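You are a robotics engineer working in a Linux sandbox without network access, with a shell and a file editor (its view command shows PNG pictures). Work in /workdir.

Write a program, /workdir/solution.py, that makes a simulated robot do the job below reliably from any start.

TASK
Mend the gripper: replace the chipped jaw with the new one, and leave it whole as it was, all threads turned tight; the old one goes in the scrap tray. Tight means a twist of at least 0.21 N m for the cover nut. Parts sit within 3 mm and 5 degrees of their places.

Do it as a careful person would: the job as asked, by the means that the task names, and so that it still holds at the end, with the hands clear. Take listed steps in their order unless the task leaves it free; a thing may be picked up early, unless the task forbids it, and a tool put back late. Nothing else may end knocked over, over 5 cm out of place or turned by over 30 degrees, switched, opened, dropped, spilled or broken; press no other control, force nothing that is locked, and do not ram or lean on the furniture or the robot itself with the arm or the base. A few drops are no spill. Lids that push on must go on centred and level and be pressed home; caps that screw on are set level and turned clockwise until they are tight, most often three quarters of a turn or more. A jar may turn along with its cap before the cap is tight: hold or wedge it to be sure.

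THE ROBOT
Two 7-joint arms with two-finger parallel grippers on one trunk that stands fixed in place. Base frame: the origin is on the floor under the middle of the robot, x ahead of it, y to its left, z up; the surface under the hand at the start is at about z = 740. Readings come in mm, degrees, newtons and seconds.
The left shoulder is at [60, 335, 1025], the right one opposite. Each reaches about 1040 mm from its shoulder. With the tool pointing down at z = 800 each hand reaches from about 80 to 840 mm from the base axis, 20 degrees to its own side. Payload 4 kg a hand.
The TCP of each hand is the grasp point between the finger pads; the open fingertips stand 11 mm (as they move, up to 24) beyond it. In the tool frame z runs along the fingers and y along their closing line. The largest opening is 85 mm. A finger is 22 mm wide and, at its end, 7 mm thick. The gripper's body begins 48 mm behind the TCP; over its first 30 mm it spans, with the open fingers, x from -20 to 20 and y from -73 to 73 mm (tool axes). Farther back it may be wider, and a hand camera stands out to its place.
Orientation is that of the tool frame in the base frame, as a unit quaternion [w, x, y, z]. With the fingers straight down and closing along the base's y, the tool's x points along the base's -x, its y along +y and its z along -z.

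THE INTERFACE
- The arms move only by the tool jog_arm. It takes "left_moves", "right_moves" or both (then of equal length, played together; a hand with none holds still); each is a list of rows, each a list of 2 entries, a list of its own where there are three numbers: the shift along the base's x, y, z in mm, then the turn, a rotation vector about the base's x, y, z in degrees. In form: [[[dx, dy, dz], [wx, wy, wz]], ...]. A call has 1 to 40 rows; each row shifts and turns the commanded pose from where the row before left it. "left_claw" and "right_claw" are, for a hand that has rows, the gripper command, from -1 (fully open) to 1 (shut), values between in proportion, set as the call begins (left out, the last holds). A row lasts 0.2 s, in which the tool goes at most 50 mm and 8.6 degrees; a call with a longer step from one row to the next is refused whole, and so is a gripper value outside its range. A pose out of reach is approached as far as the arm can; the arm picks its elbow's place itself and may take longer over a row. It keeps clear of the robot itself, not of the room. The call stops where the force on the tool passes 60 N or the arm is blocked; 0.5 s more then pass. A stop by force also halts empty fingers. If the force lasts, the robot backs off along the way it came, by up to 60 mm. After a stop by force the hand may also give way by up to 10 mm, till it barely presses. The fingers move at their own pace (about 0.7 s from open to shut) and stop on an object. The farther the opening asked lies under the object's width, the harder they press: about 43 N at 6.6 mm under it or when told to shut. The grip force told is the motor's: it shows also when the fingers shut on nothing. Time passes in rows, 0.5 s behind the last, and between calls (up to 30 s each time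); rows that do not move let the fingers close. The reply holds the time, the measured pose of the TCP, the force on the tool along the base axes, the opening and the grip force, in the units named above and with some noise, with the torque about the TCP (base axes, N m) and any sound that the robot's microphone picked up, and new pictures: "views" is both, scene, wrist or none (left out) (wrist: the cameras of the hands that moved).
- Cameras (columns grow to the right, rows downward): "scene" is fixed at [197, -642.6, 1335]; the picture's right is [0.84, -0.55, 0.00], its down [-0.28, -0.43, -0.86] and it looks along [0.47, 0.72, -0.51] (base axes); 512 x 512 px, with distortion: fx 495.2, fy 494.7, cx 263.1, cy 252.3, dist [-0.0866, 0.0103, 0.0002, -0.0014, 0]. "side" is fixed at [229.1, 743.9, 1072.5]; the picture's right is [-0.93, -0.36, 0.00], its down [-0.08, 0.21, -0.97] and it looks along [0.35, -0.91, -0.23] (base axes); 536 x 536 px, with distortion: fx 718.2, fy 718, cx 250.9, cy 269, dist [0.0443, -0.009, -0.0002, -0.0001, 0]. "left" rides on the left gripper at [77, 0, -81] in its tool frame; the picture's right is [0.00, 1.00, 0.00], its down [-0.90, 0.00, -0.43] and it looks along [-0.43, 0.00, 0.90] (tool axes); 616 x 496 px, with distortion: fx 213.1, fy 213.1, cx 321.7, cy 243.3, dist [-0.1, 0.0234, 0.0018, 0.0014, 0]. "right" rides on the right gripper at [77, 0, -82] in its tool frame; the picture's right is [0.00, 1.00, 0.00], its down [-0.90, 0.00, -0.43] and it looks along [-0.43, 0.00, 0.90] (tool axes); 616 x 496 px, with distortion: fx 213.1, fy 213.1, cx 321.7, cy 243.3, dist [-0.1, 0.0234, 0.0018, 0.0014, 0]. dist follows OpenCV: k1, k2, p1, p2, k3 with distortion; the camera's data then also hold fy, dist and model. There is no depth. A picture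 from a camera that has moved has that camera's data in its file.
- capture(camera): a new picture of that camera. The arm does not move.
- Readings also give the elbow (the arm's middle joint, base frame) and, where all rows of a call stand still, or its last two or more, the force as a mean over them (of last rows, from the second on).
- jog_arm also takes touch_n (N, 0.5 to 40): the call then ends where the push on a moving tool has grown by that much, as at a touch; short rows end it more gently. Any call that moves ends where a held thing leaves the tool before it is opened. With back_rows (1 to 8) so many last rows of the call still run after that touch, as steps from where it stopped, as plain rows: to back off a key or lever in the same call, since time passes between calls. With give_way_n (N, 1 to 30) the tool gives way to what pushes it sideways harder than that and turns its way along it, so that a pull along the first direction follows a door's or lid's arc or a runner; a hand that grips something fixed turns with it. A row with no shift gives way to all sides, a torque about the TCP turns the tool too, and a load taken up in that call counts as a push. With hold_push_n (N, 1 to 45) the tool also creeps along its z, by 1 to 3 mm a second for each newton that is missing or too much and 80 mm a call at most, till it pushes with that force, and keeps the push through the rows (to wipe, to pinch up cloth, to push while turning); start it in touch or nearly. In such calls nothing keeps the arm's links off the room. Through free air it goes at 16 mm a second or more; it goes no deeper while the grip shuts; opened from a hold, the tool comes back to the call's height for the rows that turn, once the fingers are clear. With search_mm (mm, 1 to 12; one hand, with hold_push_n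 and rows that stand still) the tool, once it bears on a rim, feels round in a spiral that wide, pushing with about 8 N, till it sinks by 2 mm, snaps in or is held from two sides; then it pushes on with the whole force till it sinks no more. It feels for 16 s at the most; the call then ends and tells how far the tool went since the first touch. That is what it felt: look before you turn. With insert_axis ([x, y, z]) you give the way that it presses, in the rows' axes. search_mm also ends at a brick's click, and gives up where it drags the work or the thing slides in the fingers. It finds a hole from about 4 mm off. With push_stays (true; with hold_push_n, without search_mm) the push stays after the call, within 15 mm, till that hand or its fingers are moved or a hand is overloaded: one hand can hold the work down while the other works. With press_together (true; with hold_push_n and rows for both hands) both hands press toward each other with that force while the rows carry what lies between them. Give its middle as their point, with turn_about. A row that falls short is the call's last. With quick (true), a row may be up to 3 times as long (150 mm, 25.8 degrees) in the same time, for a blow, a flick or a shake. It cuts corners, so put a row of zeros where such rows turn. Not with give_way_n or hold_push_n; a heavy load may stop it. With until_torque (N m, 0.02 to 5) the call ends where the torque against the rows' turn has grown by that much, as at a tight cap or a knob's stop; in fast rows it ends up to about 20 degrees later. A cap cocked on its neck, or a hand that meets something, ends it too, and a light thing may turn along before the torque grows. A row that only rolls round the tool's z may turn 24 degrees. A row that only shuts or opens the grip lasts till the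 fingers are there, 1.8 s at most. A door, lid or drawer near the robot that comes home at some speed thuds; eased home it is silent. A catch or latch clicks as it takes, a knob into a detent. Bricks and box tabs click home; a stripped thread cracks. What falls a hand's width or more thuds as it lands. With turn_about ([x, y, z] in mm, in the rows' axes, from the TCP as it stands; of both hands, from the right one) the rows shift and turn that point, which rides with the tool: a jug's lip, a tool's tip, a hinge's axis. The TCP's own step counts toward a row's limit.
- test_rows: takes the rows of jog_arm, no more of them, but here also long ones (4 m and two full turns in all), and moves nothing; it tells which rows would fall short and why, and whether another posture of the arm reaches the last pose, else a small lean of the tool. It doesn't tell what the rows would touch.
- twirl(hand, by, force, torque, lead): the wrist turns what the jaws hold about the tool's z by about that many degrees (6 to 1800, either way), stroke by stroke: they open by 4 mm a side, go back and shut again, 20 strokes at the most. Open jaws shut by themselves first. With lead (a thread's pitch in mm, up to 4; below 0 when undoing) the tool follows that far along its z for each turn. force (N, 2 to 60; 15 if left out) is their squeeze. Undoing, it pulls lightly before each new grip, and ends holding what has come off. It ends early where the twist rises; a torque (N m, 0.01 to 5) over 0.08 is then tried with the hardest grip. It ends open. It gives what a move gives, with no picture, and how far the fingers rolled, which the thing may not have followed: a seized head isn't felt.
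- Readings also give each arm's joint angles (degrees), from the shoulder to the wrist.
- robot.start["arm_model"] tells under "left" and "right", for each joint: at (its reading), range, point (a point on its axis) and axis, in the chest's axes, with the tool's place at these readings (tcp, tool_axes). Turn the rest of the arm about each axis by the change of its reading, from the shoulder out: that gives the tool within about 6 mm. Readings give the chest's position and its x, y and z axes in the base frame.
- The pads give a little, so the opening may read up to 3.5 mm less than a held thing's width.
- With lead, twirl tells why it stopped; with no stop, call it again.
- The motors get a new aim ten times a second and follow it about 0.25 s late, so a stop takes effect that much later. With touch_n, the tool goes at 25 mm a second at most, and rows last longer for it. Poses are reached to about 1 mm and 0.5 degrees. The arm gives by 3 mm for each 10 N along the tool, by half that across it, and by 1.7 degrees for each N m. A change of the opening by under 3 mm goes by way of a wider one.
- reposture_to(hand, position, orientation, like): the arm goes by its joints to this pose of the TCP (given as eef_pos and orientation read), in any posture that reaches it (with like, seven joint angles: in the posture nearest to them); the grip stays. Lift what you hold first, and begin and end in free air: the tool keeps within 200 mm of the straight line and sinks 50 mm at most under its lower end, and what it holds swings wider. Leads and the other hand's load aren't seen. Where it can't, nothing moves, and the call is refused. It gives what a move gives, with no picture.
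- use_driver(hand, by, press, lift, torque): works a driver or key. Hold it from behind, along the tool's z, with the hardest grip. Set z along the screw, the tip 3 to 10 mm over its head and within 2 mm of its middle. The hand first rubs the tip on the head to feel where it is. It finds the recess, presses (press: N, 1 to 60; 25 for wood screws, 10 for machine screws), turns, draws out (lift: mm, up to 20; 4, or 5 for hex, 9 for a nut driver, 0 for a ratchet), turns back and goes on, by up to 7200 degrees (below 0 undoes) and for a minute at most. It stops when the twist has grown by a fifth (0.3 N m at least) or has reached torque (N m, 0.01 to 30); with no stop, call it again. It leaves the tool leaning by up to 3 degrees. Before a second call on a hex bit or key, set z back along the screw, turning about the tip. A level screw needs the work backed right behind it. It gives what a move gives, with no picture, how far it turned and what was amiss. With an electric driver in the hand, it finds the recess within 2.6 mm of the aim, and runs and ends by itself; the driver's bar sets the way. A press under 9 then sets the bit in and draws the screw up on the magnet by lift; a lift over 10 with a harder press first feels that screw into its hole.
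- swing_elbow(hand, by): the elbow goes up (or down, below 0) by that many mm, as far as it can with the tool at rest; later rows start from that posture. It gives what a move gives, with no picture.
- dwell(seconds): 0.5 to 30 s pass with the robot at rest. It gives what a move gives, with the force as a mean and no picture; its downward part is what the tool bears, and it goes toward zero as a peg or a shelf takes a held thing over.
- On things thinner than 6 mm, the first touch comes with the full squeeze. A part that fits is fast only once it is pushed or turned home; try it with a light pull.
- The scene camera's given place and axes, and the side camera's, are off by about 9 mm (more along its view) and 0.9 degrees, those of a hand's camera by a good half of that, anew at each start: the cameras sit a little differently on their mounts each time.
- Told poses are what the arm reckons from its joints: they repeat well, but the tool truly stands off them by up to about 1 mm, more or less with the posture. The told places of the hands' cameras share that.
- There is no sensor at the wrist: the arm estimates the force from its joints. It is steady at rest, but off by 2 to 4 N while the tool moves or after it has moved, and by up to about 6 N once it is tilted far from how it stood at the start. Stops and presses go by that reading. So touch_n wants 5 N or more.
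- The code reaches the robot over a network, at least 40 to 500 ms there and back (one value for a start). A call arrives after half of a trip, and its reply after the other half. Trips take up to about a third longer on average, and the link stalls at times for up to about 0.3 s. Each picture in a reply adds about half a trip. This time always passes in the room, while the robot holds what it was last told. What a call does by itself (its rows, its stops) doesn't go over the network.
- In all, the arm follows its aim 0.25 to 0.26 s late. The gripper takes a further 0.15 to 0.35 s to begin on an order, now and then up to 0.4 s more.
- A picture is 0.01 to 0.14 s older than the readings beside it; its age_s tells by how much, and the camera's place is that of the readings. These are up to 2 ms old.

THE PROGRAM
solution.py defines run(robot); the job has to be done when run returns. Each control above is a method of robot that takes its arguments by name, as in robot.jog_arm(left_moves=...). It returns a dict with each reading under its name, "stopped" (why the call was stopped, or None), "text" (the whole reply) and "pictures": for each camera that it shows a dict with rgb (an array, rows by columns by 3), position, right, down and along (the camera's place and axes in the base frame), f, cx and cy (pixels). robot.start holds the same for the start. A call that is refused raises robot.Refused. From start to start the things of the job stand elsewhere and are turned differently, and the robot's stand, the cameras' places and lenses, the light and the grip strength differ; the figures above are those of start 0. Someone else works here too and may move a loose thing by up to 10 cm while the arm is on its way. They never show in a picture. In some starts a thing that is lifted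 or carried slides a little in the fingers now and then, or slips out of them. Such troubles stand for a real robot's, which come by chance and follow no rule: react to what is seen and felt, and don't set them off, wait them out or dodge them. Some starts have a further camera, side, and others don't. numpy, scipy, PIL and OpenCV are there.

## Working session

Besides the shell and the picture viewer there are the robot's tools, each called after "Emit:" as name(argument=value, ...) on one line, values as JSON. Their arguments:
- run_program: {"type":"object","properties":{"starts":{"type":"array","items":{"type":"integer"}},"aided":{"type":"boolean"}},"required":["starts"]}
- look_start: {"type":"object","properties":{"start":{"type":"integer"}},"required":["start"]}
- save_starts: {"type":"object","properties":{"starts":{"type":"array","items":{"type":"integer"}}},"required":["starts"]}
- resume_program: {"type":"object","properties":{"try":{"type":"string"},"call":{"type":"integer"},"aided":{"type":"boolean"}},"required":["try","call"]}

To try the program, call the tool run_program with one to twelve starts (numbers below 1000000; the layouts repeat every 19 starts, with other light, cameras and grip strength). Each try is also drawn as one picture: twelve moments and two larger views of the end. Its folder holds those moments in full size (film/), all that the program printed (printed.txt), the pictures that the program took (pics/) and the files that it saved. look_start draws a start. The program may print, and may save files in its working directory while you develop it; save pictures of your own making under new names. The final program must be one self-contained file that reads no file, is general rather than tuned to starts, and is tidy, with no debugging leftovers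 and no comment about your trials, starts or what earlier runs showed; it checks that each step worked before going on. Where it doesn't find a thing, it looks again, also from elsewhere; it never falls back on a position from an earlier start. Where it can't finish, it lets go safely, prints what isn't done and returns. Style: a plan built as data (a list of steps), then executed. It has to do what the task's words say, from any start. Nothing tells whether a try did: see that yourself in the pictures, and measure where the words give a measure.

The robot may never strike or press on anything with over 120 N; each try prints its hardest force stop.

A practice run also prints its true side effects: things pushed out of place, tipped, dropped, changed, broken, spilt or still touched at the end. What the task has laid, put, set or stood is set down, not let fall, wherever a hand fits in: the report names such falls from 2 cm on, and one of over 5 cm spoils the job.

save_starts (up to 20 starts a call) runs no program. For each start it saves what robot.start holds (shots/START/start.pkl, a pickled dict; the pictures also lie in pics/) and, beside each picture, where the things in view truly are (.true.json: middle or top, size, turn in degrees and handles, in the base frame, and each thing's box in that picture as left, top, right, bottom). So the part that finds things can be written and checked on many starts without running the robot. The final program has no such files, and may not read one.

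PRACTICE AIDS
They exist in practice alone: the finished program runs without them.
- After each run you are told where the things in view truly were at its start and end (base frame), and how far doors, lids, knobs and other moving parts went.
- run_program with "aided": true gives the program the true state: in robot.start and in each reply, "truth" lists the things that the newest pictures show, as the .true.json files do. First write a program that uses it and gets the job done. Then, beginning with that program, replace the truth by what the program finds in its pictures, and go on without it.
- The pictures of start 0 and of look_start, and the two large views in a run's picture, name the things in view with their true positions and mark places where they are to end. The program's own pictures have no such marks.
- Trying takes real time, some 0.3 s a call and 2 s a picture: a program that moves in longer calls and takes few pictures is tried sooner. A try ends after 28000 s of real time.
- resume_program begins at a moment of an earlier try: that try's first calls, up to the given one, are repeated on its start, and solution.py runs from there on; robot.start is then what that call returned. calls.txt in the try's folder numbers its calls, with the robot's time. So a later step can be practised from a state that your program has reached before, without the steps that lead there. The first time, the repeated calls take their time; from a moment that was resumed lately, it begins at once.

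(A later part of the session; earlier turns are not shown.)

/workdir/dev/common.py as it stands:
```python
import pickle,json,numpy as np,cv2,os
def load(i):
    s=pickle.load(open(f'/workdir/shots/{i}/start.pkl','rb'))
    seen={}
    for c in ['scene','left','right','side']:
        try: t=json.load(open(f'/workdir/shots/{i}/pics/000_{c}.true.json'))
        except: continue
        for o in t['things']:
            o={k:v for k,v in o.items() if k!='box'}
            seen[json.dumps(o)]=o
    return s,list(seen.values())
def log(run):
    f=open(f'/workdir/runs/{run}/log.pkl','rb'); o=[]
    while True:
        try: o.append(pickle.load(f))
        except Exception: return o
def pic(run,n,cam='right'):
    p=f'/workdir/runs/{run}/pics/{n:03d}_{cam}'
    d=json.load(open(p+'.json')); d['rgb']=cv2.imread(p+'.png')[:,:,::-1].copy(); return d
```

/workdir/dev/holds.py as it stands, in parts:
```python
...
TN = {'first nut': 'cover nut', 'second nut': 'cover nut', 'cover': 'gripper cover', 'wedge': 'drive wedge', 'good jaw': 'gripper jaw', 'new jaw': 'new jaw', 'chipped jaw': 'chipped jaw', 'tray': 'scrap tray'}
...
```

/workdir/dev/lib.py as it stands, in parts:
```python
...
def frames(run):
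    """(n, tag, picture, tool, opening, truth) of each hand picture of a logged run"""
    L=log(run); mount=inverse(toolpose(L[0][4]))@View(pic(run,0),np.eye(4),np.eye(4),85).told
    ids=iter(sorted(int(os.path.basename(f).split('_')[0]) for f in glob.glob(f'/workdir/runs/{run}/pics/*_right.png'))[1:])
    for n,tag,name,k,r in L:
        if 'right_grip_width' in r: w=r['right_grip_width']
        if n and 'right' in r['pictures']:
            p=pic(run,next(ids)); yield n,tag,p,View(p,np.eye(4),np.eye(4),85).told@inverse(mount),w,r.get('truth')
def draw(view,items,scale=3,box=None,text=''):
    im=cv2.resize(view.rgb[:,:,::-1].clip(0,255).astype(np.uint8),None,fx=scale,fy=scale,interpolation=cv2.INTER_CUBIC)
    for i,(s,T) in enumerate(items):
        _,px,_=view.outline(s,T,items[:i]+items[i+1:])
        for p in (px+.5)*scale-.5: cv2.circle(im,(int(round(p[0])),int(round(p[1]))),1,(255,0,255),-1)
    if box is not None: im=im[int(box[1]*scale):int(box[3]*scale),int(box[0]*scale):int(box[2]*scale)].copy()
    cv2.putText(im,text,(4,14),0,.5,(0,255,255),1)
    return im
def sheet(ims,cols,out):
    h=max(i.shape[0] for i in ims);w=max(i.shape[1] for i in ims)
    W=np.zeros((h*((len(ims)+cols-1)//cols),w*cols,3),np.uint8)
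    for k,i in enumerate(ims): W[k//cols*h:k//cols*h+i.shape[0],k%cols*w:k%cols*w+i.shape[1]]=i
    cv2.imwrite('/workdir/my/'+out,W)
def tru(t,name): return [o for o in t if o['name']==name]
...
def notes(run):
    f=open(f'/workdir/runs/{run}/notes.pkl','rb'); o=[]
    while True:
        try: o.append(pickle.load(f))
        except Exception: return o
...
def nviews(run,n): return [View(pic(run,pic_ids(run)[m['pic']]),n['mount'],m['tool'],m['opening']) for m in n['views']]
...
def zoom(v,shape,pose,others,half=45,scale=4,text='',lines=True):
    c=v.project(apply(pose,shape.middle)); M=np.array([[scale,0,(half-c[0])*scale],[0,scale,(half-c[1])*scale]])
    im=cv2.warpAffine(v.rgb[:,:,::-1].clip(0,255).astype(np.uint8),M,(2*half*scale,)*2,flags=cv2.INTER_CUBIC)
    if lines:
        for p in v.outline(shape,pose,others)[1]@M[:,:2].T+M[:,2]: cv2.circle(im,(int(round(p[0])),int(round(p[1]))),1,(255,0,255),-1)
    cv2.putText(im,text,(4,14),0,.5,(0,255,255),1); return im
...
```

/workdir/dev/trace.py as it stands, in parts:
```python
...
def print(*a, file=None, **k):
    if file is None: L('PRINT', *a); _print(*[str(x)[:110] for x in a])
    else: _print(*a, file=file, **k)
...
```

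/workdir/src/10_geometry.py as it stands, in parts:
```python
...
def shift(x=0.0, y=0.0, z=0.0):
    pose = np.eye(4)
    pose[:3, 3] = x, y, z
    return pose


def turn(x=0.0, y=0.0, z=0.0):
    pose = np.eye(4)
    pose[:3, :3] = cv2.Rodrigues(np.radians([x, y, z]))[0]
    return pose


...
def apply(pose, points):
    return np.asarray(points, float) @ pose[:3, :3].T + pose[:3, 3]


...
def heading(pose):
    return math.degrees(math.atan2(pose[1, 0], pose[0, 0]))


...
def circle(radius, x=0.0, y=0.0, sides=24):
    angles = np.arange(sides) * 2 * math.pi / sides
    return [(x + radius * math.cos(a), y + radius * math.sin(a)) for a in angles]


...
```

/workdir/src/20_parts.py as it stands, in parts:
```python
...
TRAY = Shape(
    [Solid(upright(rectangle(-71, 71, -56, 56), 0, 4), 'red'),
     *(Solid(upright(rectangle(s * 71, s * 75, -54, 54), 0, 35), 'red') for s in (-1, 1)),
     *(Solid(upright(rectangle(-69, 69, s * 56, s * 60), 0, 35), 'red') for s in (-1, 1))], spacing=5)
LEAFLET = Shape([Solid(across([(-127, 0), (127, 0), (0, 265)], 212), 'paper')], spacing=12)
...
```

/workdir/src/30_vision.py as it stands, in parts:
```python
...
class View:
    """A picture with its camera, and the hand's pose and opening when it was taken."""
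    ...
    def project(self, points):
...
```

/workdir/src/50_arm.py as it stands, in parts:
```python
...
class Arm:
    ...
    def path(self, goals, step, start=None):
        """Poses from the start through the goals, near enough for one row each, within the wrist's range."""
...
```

```bash
cd /workdir && cat >> dev/lib.py <<'E'
def survey_of(run,count=9):
    n=notes(run)[0]; F=list(itertools.islice(frames(run),count))
    return [View(p,n['mount'],T,w) for _,_,p,T,w,t in F],n['where'],[o for f in F for o in f[5]]
E
python - <<'E'
import sys; sys.path.insert(0,'/workdir/dev')
from holds import *
ims=[]
for s in (0,3,13,2,4,6,9,10,11,14,15,16):
    V,W,t=survey_of(f'011_start{s}'); 
    t=t+[o for x in log(f'011_start{s}') for o in x[4].get('truth') or []]
    l=tru(t,'leaflet')[:1]
    print(s,[(o['centre'],o['yaw'],o['size']) for o in l], 'leaflet' in W and (W['leaflet'][:3,3].round(),round(heading(W['leaflet']))), W['housing'][:3,3], round(heading(W['housing']),1), {o['name'] for o in t}-set(TN.values())-{'leaflet','scrap'})
    if s in(6,10,16):
        for v in V[:3]: ims.append(draw(v,[(LEAFLET,W['leaflet'])] if 'leaflet' in W else [],scale=1,text=str(s)))
sheet(ims,3,'a.png')
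E
```

```text
0 [([883.0, -132.0, 873.0], -93.0, [420.0, 193.0, 265.0])] (array([ 917., -121.,  743.]), -3) [589.83 -99.7  739.75] -90.1 {'parts bin'}
3 [([866.0, -38.0, 873.0], -87.0, [420.0, 193.0, 265.0])] (array([899., -32., 741.]), -171) [588.7  -49.41 739.58] -90.0 {'parts bin'}
13 [([838.0, -57.0, 873.0], -92.0, [420.0, 193.0, 265.0])] (array([872., -61., 739.]), 178) [590.09 -50.31 739.77] -90.4 {'parts bin'}
2 [([893.0, -180.0, 873.0], -90.0, [420.0, 193.0, 265.0])] (array([ 929., -162.,  739.]), -1) [ 589.5  -100.17  739.56] -90.2 {'parts bin'}
4 [([853.0, -56.0, 873.0], -85.0, [420.0, 193.0, 265.0])] (array([887., -70., 742.]), 5) [589.92 -50.93 739.63] -90.3 set()
6 [([870.0, 8.0, 873.0], -93.0, [420.0, 193.0, 265.0])] (array([ 125., -499.,  740.]), 180) [641.05 -49.72 739.94] -90.1 {'parts bin'}
9 [([821.0, -205.0, 873.0], -91.0, [420.0, 193.0, 265.0])] (array([ 860., -184.,  740.]), 0) [ 590.53 -148.73  740.81] -89.5 {'parts bin'}
10 [([829.0, -61.0, 873.0], -84.0, [420.0, 193.0, 265.0])] (array([862., -57., 741.]), -174) [ 590.15 -100.14  739.91] -90.4 {'parts bin'}
11 [([891.0, -93.0, 873.0], -102.0, [420.0, 193.0, 265.0])] (array([930., -88., 739.]), -11) [ 640.07 -200.17  739.58] -90.0 {'parts bin'}
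14 [([883.0, -132.0, 873.0], -93.0, [420.0, 193.0, 265.0])] (array([554., 681., 737.]), 89) [ 589.36 -199.88  739.36] -90.5 {'parts bin'}
15 [([921.0, -159.0, 873.0], -82.0, [420.0, 193.0, 265.0])] (array([ 954., -138.,  741.]), 8) [640.1  -49.99 739.61] -90.5 {'parts bin'}
16 [([879.0, -60.0, 873.0], -96.0, [420.0, 193.0, 265.0])] False [589.63 -50.7  739.52] -90.1 {'parts bin'}
```

View /workdir/my/a.png

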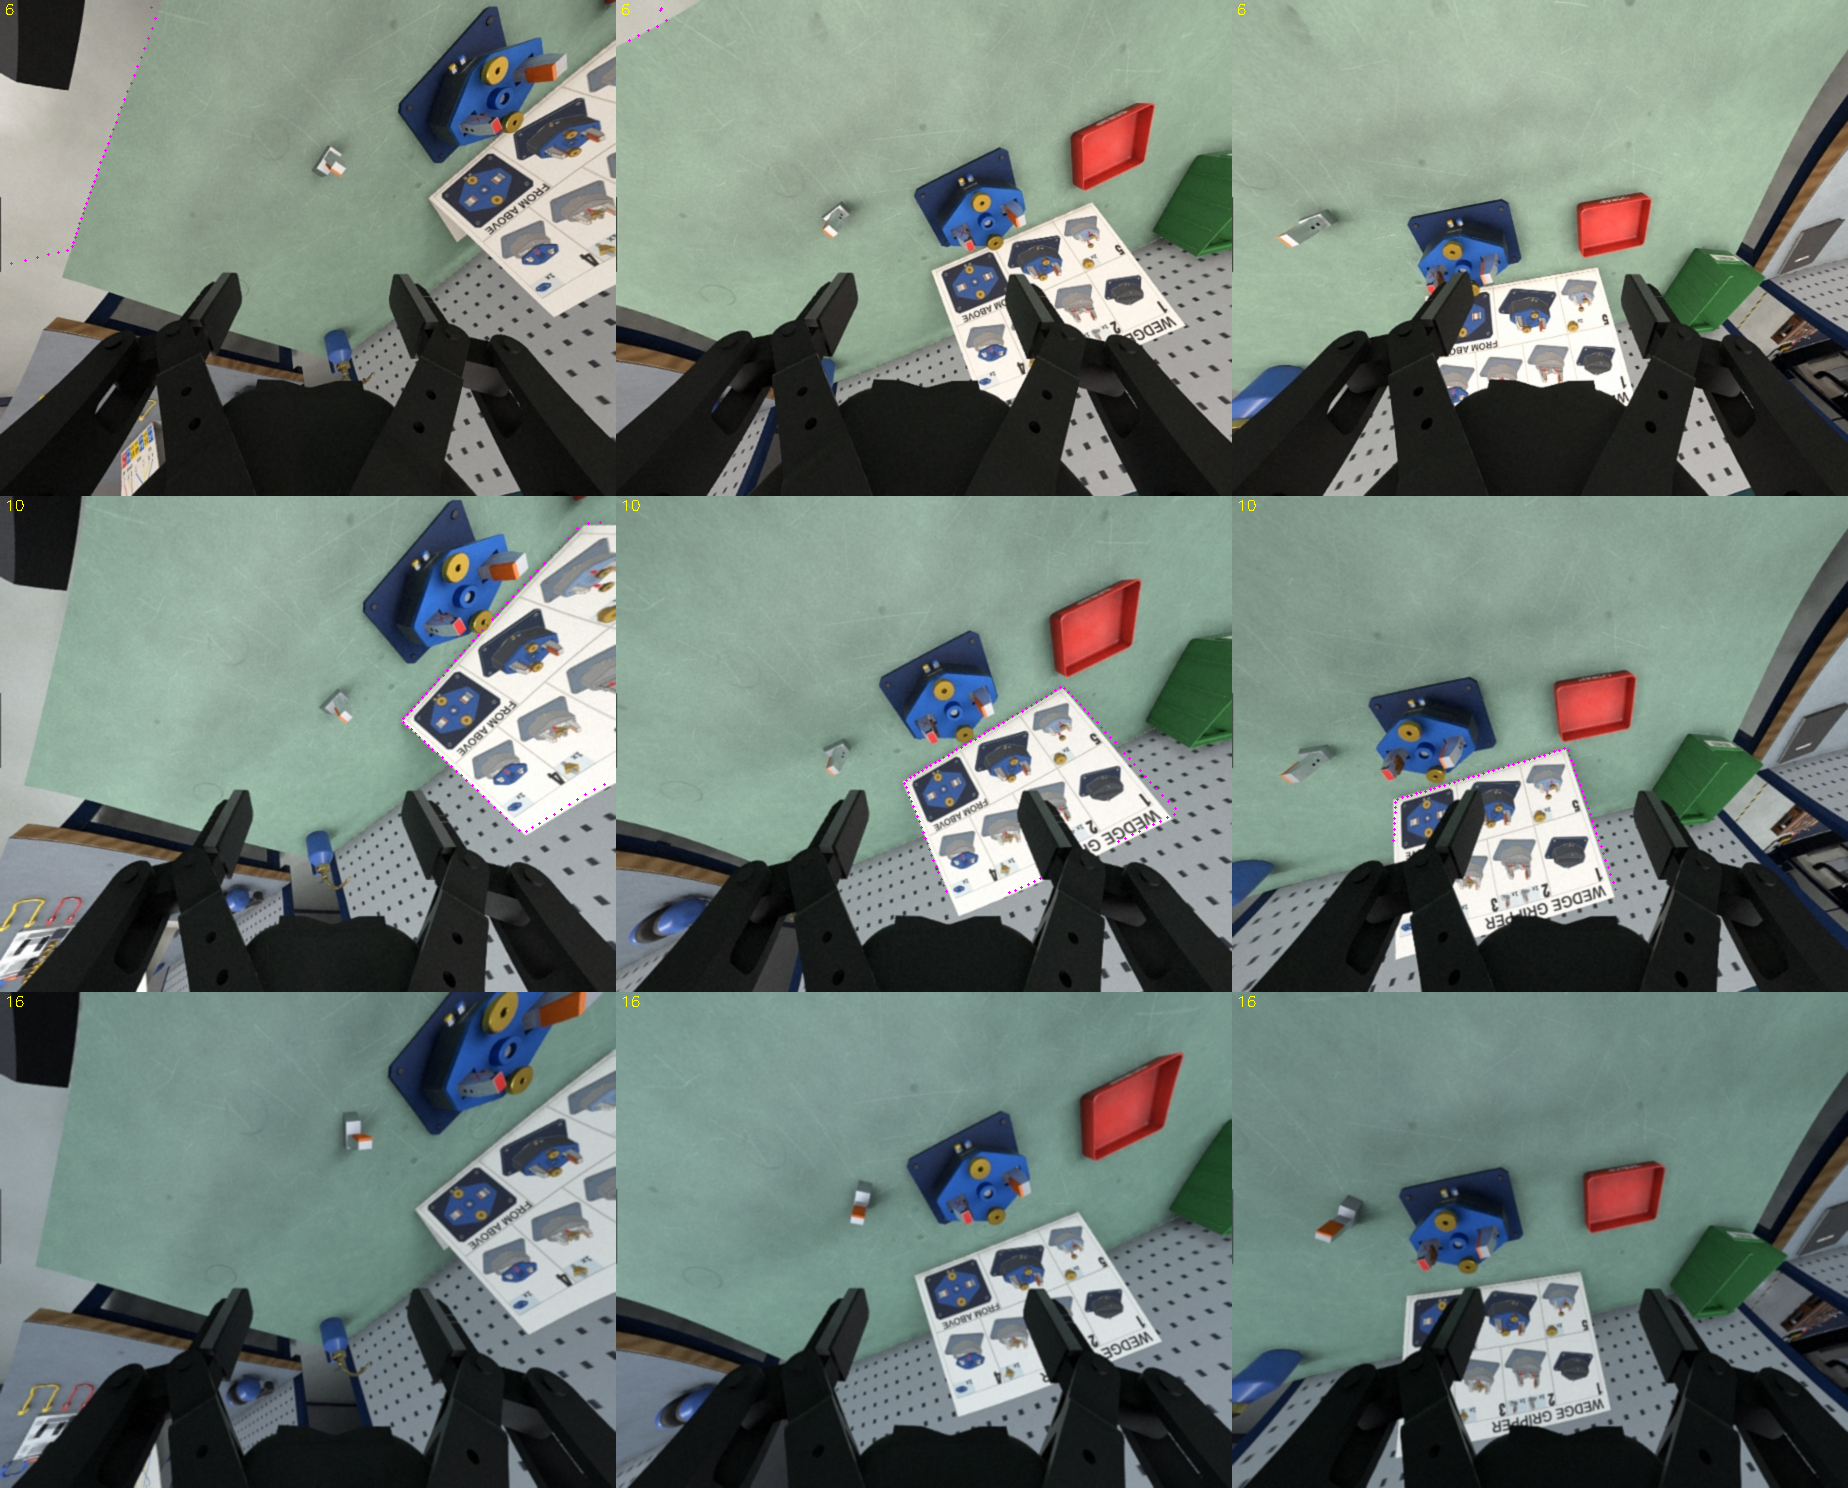

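```bash
cd /workdir
python - <<'E'
import sys; sys.path.insert(0,'/workdir/dev')
from holds import *
ims=[]
for s in (10,16):
    V,W,t=survey_of(f'011_start{s}'); o=tru(t,'leaflet')[0]; print([(b['centre'],b['size'],b['yaw']) for b in tru(t,'parts bin')[:1]])
    T=shift(*o['centre'])@turn(z=o['yaw']+90)@shift(-96.5,0,-133)
    for v in V[:2]:
        im=draw(v,[],scale=2)
        for d,h,c in ((127,265,(255,0,255)),(150,265,(0,0,255)),(193,265,(255,0,0)),(0,0,(0,0,0)),(193,0,(0,255,255))):
            for y in (-210,210):
                p=v.project(apply(T,(d,y,h)))*2+.5; cv2.circle(im,(int(p[0]),int(p[1])),3,c,-1)
        ims.append(im[330:900,560:])
for s in (10,16):
    n=[n for n in notes(f'011_start{s}') if n['name']=='tray'][0]
    v=nviews(f'011_start{s}',n)[s==10]; ims.append(zoom(v,TRAY,n['pose'],[],half=71,scale=4))
sheet(ims,3,'a.png')
E
```

```text
[]
[]
```

View /workdir/my/a.png

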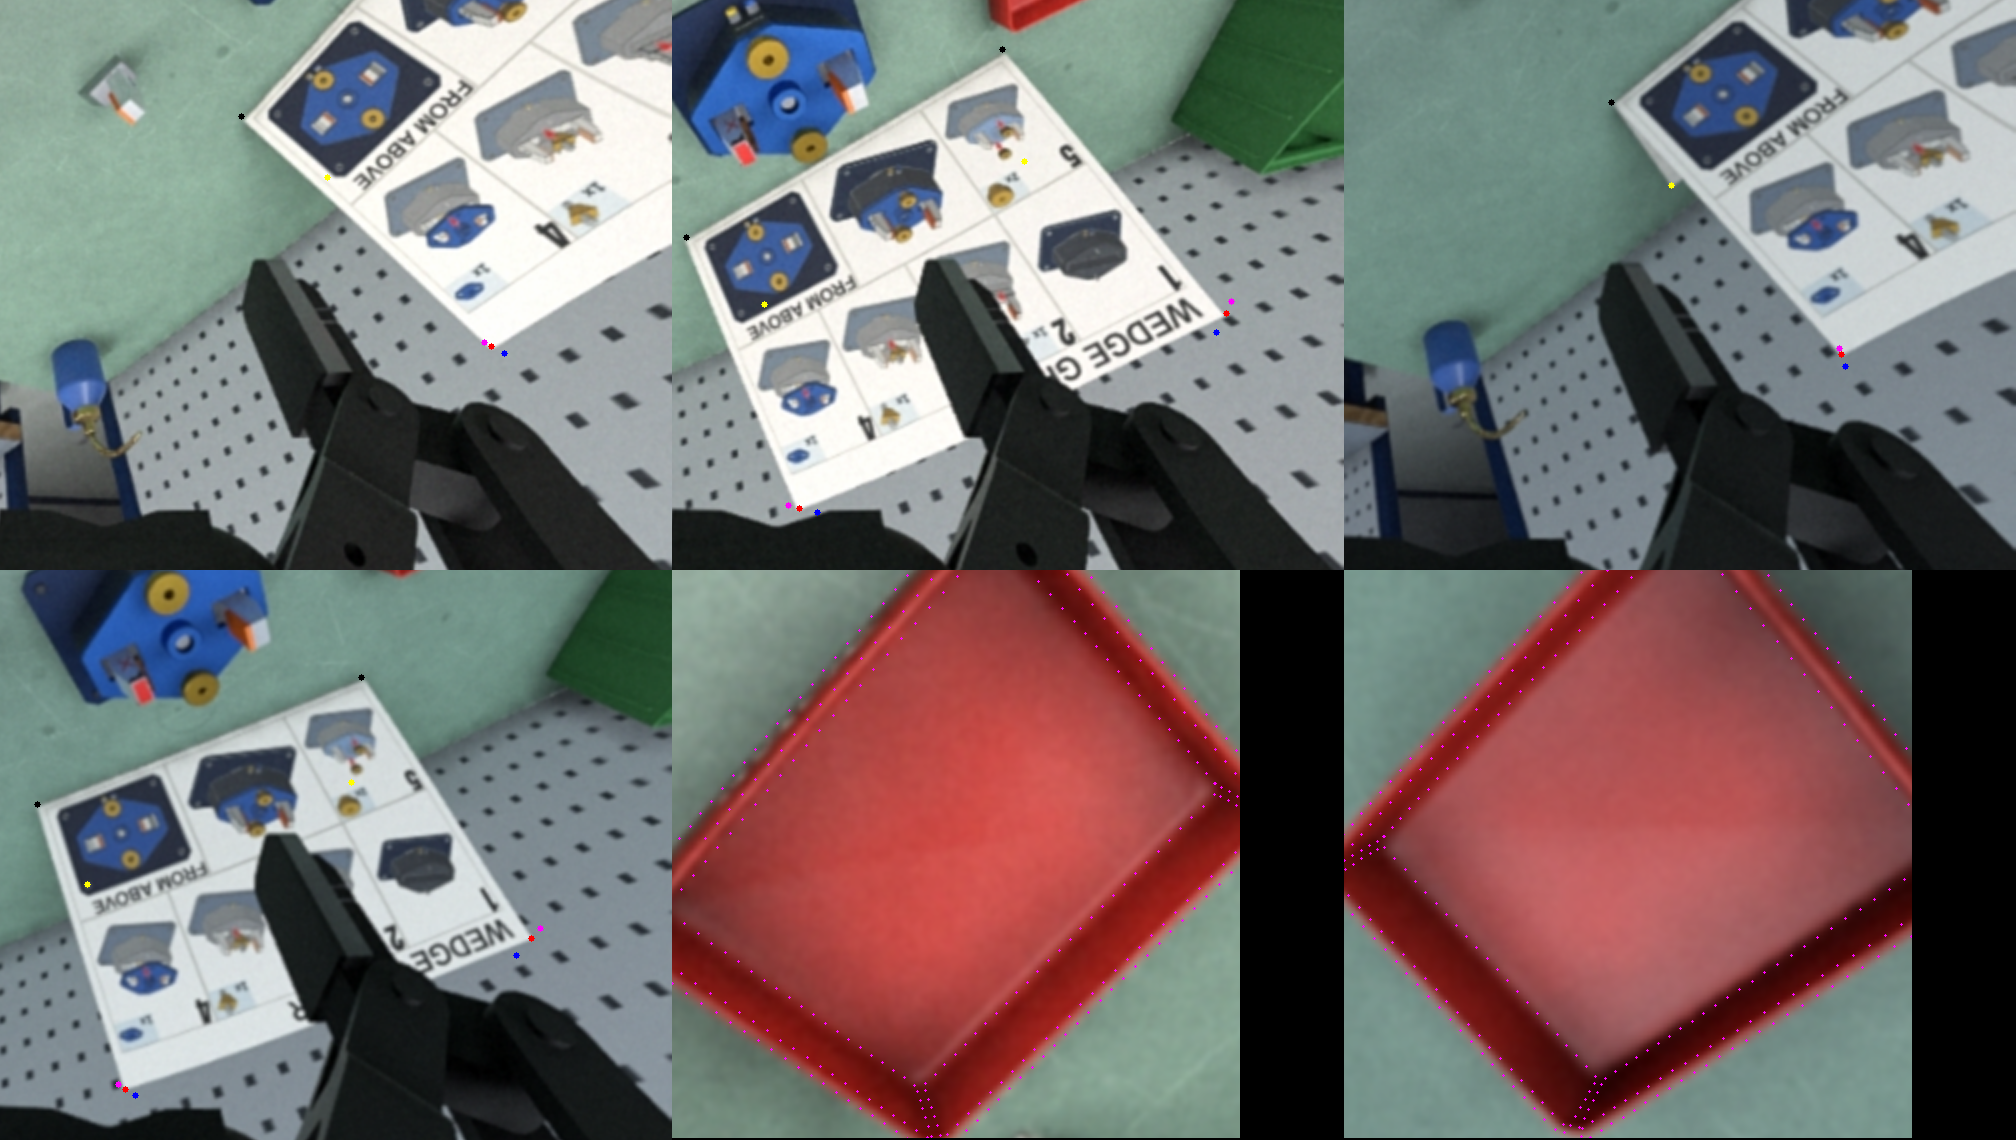

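```bash
cd /workdir && ls -la my/a.png
```

```text
-rw-r--r-- 1 agent agent 2399103 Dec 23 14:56 my/a.png
```

```bash
cd /workdir && wc -l src/*.py && cat src/10_geometry.py src/20_parts.py
```

```text
  226 src/10_geometry.py
  115 src/20_parts.py
  217 src/30_vision.py
  162 src/40_search.py
  133 src/50_arm.py
  201 src/60_bench.py
  315 src/70_job.py
 1369 total
"""Mend the wedge gripper: open it, swap the chipped jaw, close it and tighten its nuts.

Lengths are mm, angles degrees, and poses 4 x 4 matrices in the robot's base frame.
The parts are found by fitting their shapes to the edges in the hand camera's pictures.
"""
import contextlib
import functools
import itertools
import math
from collections import namedtuple

import cv2
import numpy as np
from scipy.optimize import least_squares
from scipy.spatial import ConvexHull
from scipy.spatial.transform import Rotation

UP = np.array([0.0, 0.0, 1.0])
ZERO = np.zeros(3)
RANDOM = np.random.default_rng(0)


class Setback(Exception):
    """A step did not work this time; it may be tried again."""


# ---------------------------------------------------------------- poses

def shift(x=0.0, y=0.0, z=0.0):
    pose = np.eye(4)
    pose[:3, 3] = x, y, z
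    return pose


def turn(x=0.0, y=0.0, z=0.0):
    pose = np.eye(4)
    pose[:3, :3] = cv2.Rodrigues(np.radians([x, y, z]))[0]
    return pose


def inverse(pose):
    return np.linalg.inv(pose)


def apply(pose, points):
    return np.asarray(points, float) @ pose[:3, :3].T + pose[:3, 3]


def placed(pose, position):
    pose = pose.copy()
    pose[:3, 3] = position
    return pose


def at_height(pose, z):
    return placed(pose, (pose[0, 3], pose[1, 3], z))


def turn_between(start, end):
    return Rotation.from_matrix(end[:3, :3] @ start[:3, :3].T).as_rotvec(degrees=True)


def gap(a, b):
    """Distance and angle between two poses."""
    return np.linalg.norm(a[:3, 3] - b[:3, 3]), np.linalg.norm(turn_between(a, b))


def heading(pose):
    return math.degrees(math.atan2(pose[1, 0], pose[0, 0]))


def wrapped(angle):
    return (angle + 180) % 360 - 180


def lean(axis):
    """Angle between a direction and straight up."""
    return math.degrees(math.acos(np.clip(axis[2], -1, 1)))


def normalised(vectors):
    return vectors / np.maximum(np.linalg.norm(vectors, axis=-1, keepdims=True), 1e-9)


def swing(start, end):
    """The rotation vector of the shortest turn from one direction to another."""
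    return normalised(np.cross(start, end)) * math.degrees(math.acos(np.clip(start @ end, -1, 1)))


def about(pivot, rotation):
    return shift(*pivot) @ rotation @ shift(*-pivot)


DOWN = turn(y=180)


# ---------------------------------------------------------------- shapes

def circle(radius, x=0.0, y=0.0, sides=24):
    angles = np.arange(sides) * 2 * math.pi / sides
    return [(x + radius * math.cos(a), y + radius * math.sin(a)) for a in angles]


def rectangle(x0, x1, y0, y1):
    return [(x0, y0), (x1, y0), (x1, y1), (x0, y1)]


def octagon(x, y, x_flat, y_flat):
    half = [(x, -x_flat), (x, x_flat), (y_flat, y), (-y_flat, y)]
    return half + [(-a, -b) for a, b in half]


def upright(outline, z0, z1):
    return [(x, y, z) for x, y in outline for z in (z0, z1)]


def across(profile, half_width):
    return [(x, y, z) for x, z in profile for y in (-half_width, half_width)]


def along_line(a, b, spacing):
    count = max(1, round(np.linalg.norm(b - a) / spacing))
    return a + np.outer((np.arange(count) + 0.5) / count, b - a)


def level(outline, z):
    return np.array([(x, y, z) for x, y in outline], float)


class Solid:
    """The convex hull of some corners, in one paint."""

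    def __init__(self, corners, paint):
        self.corners = np.array(corners, float)
        self.paint = paint
        self.hull = ConvexHull(self.corners)
        self.planes = np.unique(self.hull.equations.round(5) + 0.0, axis=0)

    def distance(self, points):
        """A lower bound of the points' distance from the solid, negative inside."""
        return (points @ self.planes[:, :3].T + self.planes[:, 3]).max(-1)

    def cast(self, eye, rays, shrink=0.0):
        """At which multiple of each ray it is met (else infinity), and that face's normal."""
        rate = rays @ self.planes[:, :3].T + 1e-9
        crossing = -(self.planes[:, :3] @ eye + self.planes[:, 3] + shrink) / rate
        entries = np.where(rate < 0, crossing, -np.inf)
        enter, leave = entries.max(-1), np.where(rate > 0, crossing, np.inf).min(-1)
        met = (enter > 0) & (enter < leave)
        return np.where(met, enter, np.inf), self.planes[entries.argmax(-1), :3]

    def patches(self, area):
        """Points strewn over the faces, one for so much area, and the normals there."""
        triangles = self.corners[self.hull.simplices]
        sides = triangles[:, 1:] - triangles[:, :1]
        areas = np.cumsum(np.linalg.norm(np.cross(sides[:, 0], sides[:, 1]), axis=1) / 2)
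        index = np.searchsorted(areas, np.arange(area / 2, areas[-1], area))
        shares = np.outer(np.arange(len(index)), (0.7549, 0.5698)) % 1
        shares = np.where(shares.sum(1, keepdims=True) > 1, 1 - shares, shares)
        return triangles[index, 0] + np.einsum('nk,nkj->nj', shares, sides[index]), self.hull.equations[index, :3]

    def edges(self):
        """Each edge's ends and the normals of its two faces."""
        normals = self.hull.equations[:, :3]
        for i, neighbours in enumerate(self.hull.neighbors):
            for k, j in enumerate(neighbours):
                if j > i and normals[i] @ normals[j] < 0.9999:
                    a, b = self.corners[np.delete(self.hull.simplices[i], k)]
                    yield a, b, normals[i], normals[j]


class Shape:
    """Solids, and the rims of holes in their upper faces, with points along all edges."""

    def __init__(self, solids, rims=(), spacing=2.5):
        self.solids, self.rims, self.spacing = solids, rims, spacing
        self.corners = np.vstack([s.corners for s in solids])
        self.middle = (self.corners.min(0) + self.corners.max(0)) / 2
        self.radius = np.linalg.norm(self.corners - self.middle, axis=1).max()
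        lines = [edge for solid in solids for edge in solid.edges()]
        lines += [(a, b, UP, ZERO) for rim in rims for a, b in zip(rim, np.roll(rim, 1, 0))]
        rows = np.array([(point, normalised(b - a), m, n)
                         for a, b, m, n in lines for point in along_line(a, b, spacing)])
        self.points, self.tangents, self.normals = rows[:, 0], rows[:, 1], rows[:, 2:]
        self.sharp = (rows[:, 2] * rows[:, 3]).sum(1) < 0.7

    def distance(self, points):
        return np.min([solid.distance(points) for solid in self.solids], 0)

    def hides(self, points, eye):
        return np.any([solid.cast(eye, points - eye, 0.3)[0] < 1 for solid in self.solids], 0)

    def visible(self, pose, eye, others=()):
        """Indices of the edge points in view, past the other (shape, pose) pairs."""
        own_eye = apply(inverse(pose), eye)
        facing = np.einsum('nkj,nj->nk', self.normals, normalised(own_eye - self.points))
        outline = (facing[:, 0] > 0) != (facing[:, 1] > 0)
        index = np.flatnonzero(outline | (self.sharp & (facing.min(1) > 0.15)))
        index = index[~self.hides(self.points[index], own_eye)]
        for shape, where in others:
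            back = inverse(where)
            index = index[~shape.hides(apply(back @ pose, self.points[index]), apply(back, eye))]
        return index


def merged(things, spacing):
    """One shape out of several (shape, pose) pairs."""
    return Shape([Solid(apply(pose, s.corners), s.paint) for shape, pose in things for s in shape.solids],
                 [apply(pose, rim) for shape, pose in things for rim in shape.rims], spacing)


def clearance(shape, pose, others):
    """About the least distance from a shape to the other (shape, pose) pairs, 50 at most."""
    least = 50.0
    for other, where in others:
        between = inverse(where) @ pose
        if np.linalg.norm(apply(between, shape.middle) - other.middle) < shape.radius + other.radius + least:
            least = min(least, other.distance(apply(between, shape.points)).min(),
                        shape.distance(apply(inverse(between), other.points)).min())
    return least


def lowest(shape, pose):
    return apply(pose, shape.corners)[:, 2].min()


# The gripper's frame lies on the bench under its middle, with x toward the chipped jaw.
# Each part's frame lies at the middle of its underside; a jaw's pad faces its -x.
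BENCH_Z = 740.0
PLATE, DECK, STUD_Y = 9.0, 72.0, 44.0
BODY_OUTLINE = octagon(73.9, 57.9, 20.3, 14.4)
HOUSING = Shape(
    [Solid(upright(octagon(95, 75, 65, 85), 0, PLATE), 'housing'),
     Solid(upright(BODY_OUTLINE, PLATE, DECK), 'housing'),
     Solid(upright(rectangle(-12, 12, -76, -57.9), 22, 31), 'fittings'),
     *(Solid(upright(circle(2.3, y=y, sides=12), DECK, 89), 'steel') for y in (-STUD_Y, STUD_Y))],
    [level(rectangle(-62.5, 62.5, -12.4, 12.4), DECK)], spacing=4)
COVER = Shape(
    [Solid(upright(BODY_OUTLINE, 0, 7.7), 'blue'), Solid(upright(circle(13.6), 7.7, 24), 'blue')],
    [level(rectangle(32, 62, -11.8, 11.8), 7.7), level(rectangle(-62, -32, -11.8, 11.8), 7.7),
     level(circle(7.5), 24), *(level(circle(3.6, y=y, sides=10), 7.7) for y in (-STUD_Y, STUD_Y))],
    spacing=4)
NUT = Shape(
    [Solid(upright(circle(9), 0, 10), 'brass'),
     Solid([*upright(circle(15, sides=36), 10, 19.2), *level(circle(14.2, sides=36), 20)], 'brass')],
    [level(circle(3.6, sides=12), 20)])
WEDGE = Shape(
    [Solid([*level(circle(4.7), 0), *upright(circle(6), 3, 18)], 'steel'),
     Solid(across([(-7.6, 18), (7.6, 18), (19.3, 38), (-19.3, 38)], 11.5), 'brass'),
     Solid([*upright(circle(7), 38, 52), *level(circle(5.5), 56)], 'steel')])
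JAW_BODY = [Solid(across([(-27, 0), (27.2, 0), (27.2, 20), (-15.2, 20)], 11.7), 'steel'),
            Solid(across([(4, 20), (22, 20), (22, 50), (15.2, 74), (4, 74)], 9.9), 'steel')]
JAW = Shape([*JAW_BODY, Solid(across(rectangle(0, 4, 42.3, 74), 9.9), 'orange')])
CHIPPED_JAW = Shape([*JAW_BODY, Solid(across(rectangle(0, 4, 42.3, 60), 9.9), 'brown'),
                     Solid(across(rectangle(6.5, 15, 73.8, 74.1), 9.5), 'red')])
TRAY = Shape(
    [Solid(upright(rectangle(-71, 71, -56, 56), 0, 4), 'red'),
     *(Solid(upright(rectangle(s * 71, s * 75, -54, 54), 0, 35), 'red') for s in (-1, 1)),
     *(Solid(upright(rectangle(-69, 69, s * 56, s * 60), 0, 35), 'red') for s in (-1, 1))], spacing=5)
LEAFLET = Shape([Solid(across([(-127, 0), (127, 0), (0, 265)], 212), 'paper')], spacing=12)


def fingertip(opening):
    """How far the fingertips stand beyond the TCP."""
    return math.sqrt(57 ** 2 - (opening / 2 - 6) ** 2) - 32.8


@functools.cache
def finger_shape(opening):
    """The palm and the fingers, in the tool's frame."""
    tip, y = fingertip(opening), opening / 2
    pieces = [upright(rectangle(-22, 22, -38, 38), -80, -48)]
    for side in (-1, 1):
        links = [(11, y + 0.5, tip - 38), (11, y + 7, tip - 30), (14, y + 27, tip - 41),
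                 (20, y + 31, tip - 52), (20, y + 1, tip - 44), (20, 66, -85), (20, 10, -85)]
        pieces += [upright(rectangle(-11, 11, side * y, side * (y + 7.5)), tip - 38, tip),
                   [(s * a, side * b, c) for a, b, c in links for s in (-1, 1)]]
    return Shape([Solid(corners, 'hand') for corners in pieces], spacing=5)


# The rest of the hand: wrist, connector, wrist sensor and camera.
WRIST = Shape([Solid(corners, 'hand') for corners in (
    upright(circle(47, sides=12), -310, -88),
    upright(rectangle(-70, 0, -22, 22), -140, -88),
    upright(rectangle(0, 90, -48, 48), -185, -140),
    apply(shift(77, 0, -81.5) @ turn(y=-25.5), upright(rectangle(-21, 21, -23, 23), -30, 0)))], spacing=10)


Grip = namedtuple('Grip', 'pose width cost')
Thing = namedtuple('Thing', 'shape marks patch seat turns grips lying', defaults=(None, (0,), (), ()))


def grips_on(point, width, bites, headings, tilts):
    """Tool poses in a part's frame: the pads on a point, the fingertips a bite beyond it."""
    return [Grip(shift(*point) @ turn(z=way) @ turn(y=tilt) @ DOWN @ shift(z=bite - fingertip(width)),
                 width, abs(tilt) / 20 + bites[0] - bite)
            for bite in bites for way in headings for tilt in sorted({*tilts, *(-t for t in tilts)})]


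def rough_grips(shape, pose):
    """Grips from above across whatever a shape offers in a pose, in its own frame."""
    grips, surface = [], np.vstack([solid.patches(8)[0] for solid in shape.solids])
    for solid, way, bite in itertools.product(shape.solids, range(0, 360, 15), (8, 2)):
        point = apply(pose, solid.corners.mean(0))
        hold = inverse(pose) @ shift(*point) @ turn(z=way) @ DOWN
        x, y, z = apply(inverse(hold), surface).T
        y = y[(abs(x) < 11) & (z < bite)]
        width = np.ptp(y)
        if width < 70:
            grips.append(Grip(hold @ shift(0, y.min() + width / 2, bite - fingertip(width)), width, width / 3 - bite))
    return grips


ALL_ROUND = range(0, 360, 30)
TILTS = (0, 8, 16, 25, 35, 45, 55, 70, 90, 110, 125, 135, 145)
ON_A_SIDE = (turn(x=90), turn(x=-90))
NUT_GRIPS = grips_on((0, 0, 15), 29, (7, 4), ALL_ROUND, TILTS)
COVER_GRIPS = grips_on((0, 0, 17), 28, (7, 5, 3), ALL_ROUND, TILTS[:5])
WEDGE_GRIPS = grips_on((0, 0, 50), 14, (9, 6, 3), ALL_ROUND, TILTS)
JAW_GRIPS = (grips_on((12, 0, 48), 20, (13, 8, 3), (0, 180), TILTS)
             + grips_on((11, 0, 46), 22, (6, 2), (90, 270), TILTS[4:]))

# Each thing's shape, the paints that give it away and how wide a patch of them is; for a part also its
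# seat in the gripper, the turns that leave it the same, the ways to hold it and how it can lie.
THINGS = {
    'housing': Thing(HOUSING, ['housing'], 60),
    'tray': Thing(TRAY, ['red'], 60),
    'leaflet': Thing(LEAFLET, ['paper'], 80),
    'first nut': Thing(NUT, ['brass'], 20, shift(0, -STUD_Y, 80), ALL_ROUND, NUT_GRIPS, [turn(y=90)]),
    'second nut': Thing(NUT, ['brass'], 20, shift(0, STUD_Y, 80), ALL_ROUND, NUT_GRIPS, [turn(y=90)]),
    'cover': Thing(COVER, ['blue'], 60, shift(z=DECK), (0, 180), COVER_GRIPS),
    'wedge': Thing(WEDGE, ['brass'], 20, shift(z=34), (0, 180), WEDGE_GRIPS, ON_A_SIDE),
    'good jaw': Thing(JAW, ['orange', 'lit steel'], 12, turn(z=180) @ shift(35, 0, 52), (0,), JAW_GRIPS, ON_A_SIDE),
    'new jaw': Thing(JAW, ['orange', 'lit steel'], 12, shift(35, 0, 52), (0,), JAW_GRIPS, ON_A_SIDE),
    'chipped jaw': Thing(CHIPPED_JAW, ['red', 'lit steel'], 12, shift(35, 0, 52), (0,), JAW_GRIPS, ON_A_SIDE),
}
AS_FOUND = {'housing': np.eye(4),
            **{name: thing.seat for name, thing in THINGS.items() if thing.grips and name != 'new jaw'}}
GRIPPER = Thing(merged([(THINGS[name].shape, seat) for name, seat in AS_FOUND.items()], 4), ['blue'], 60)
```

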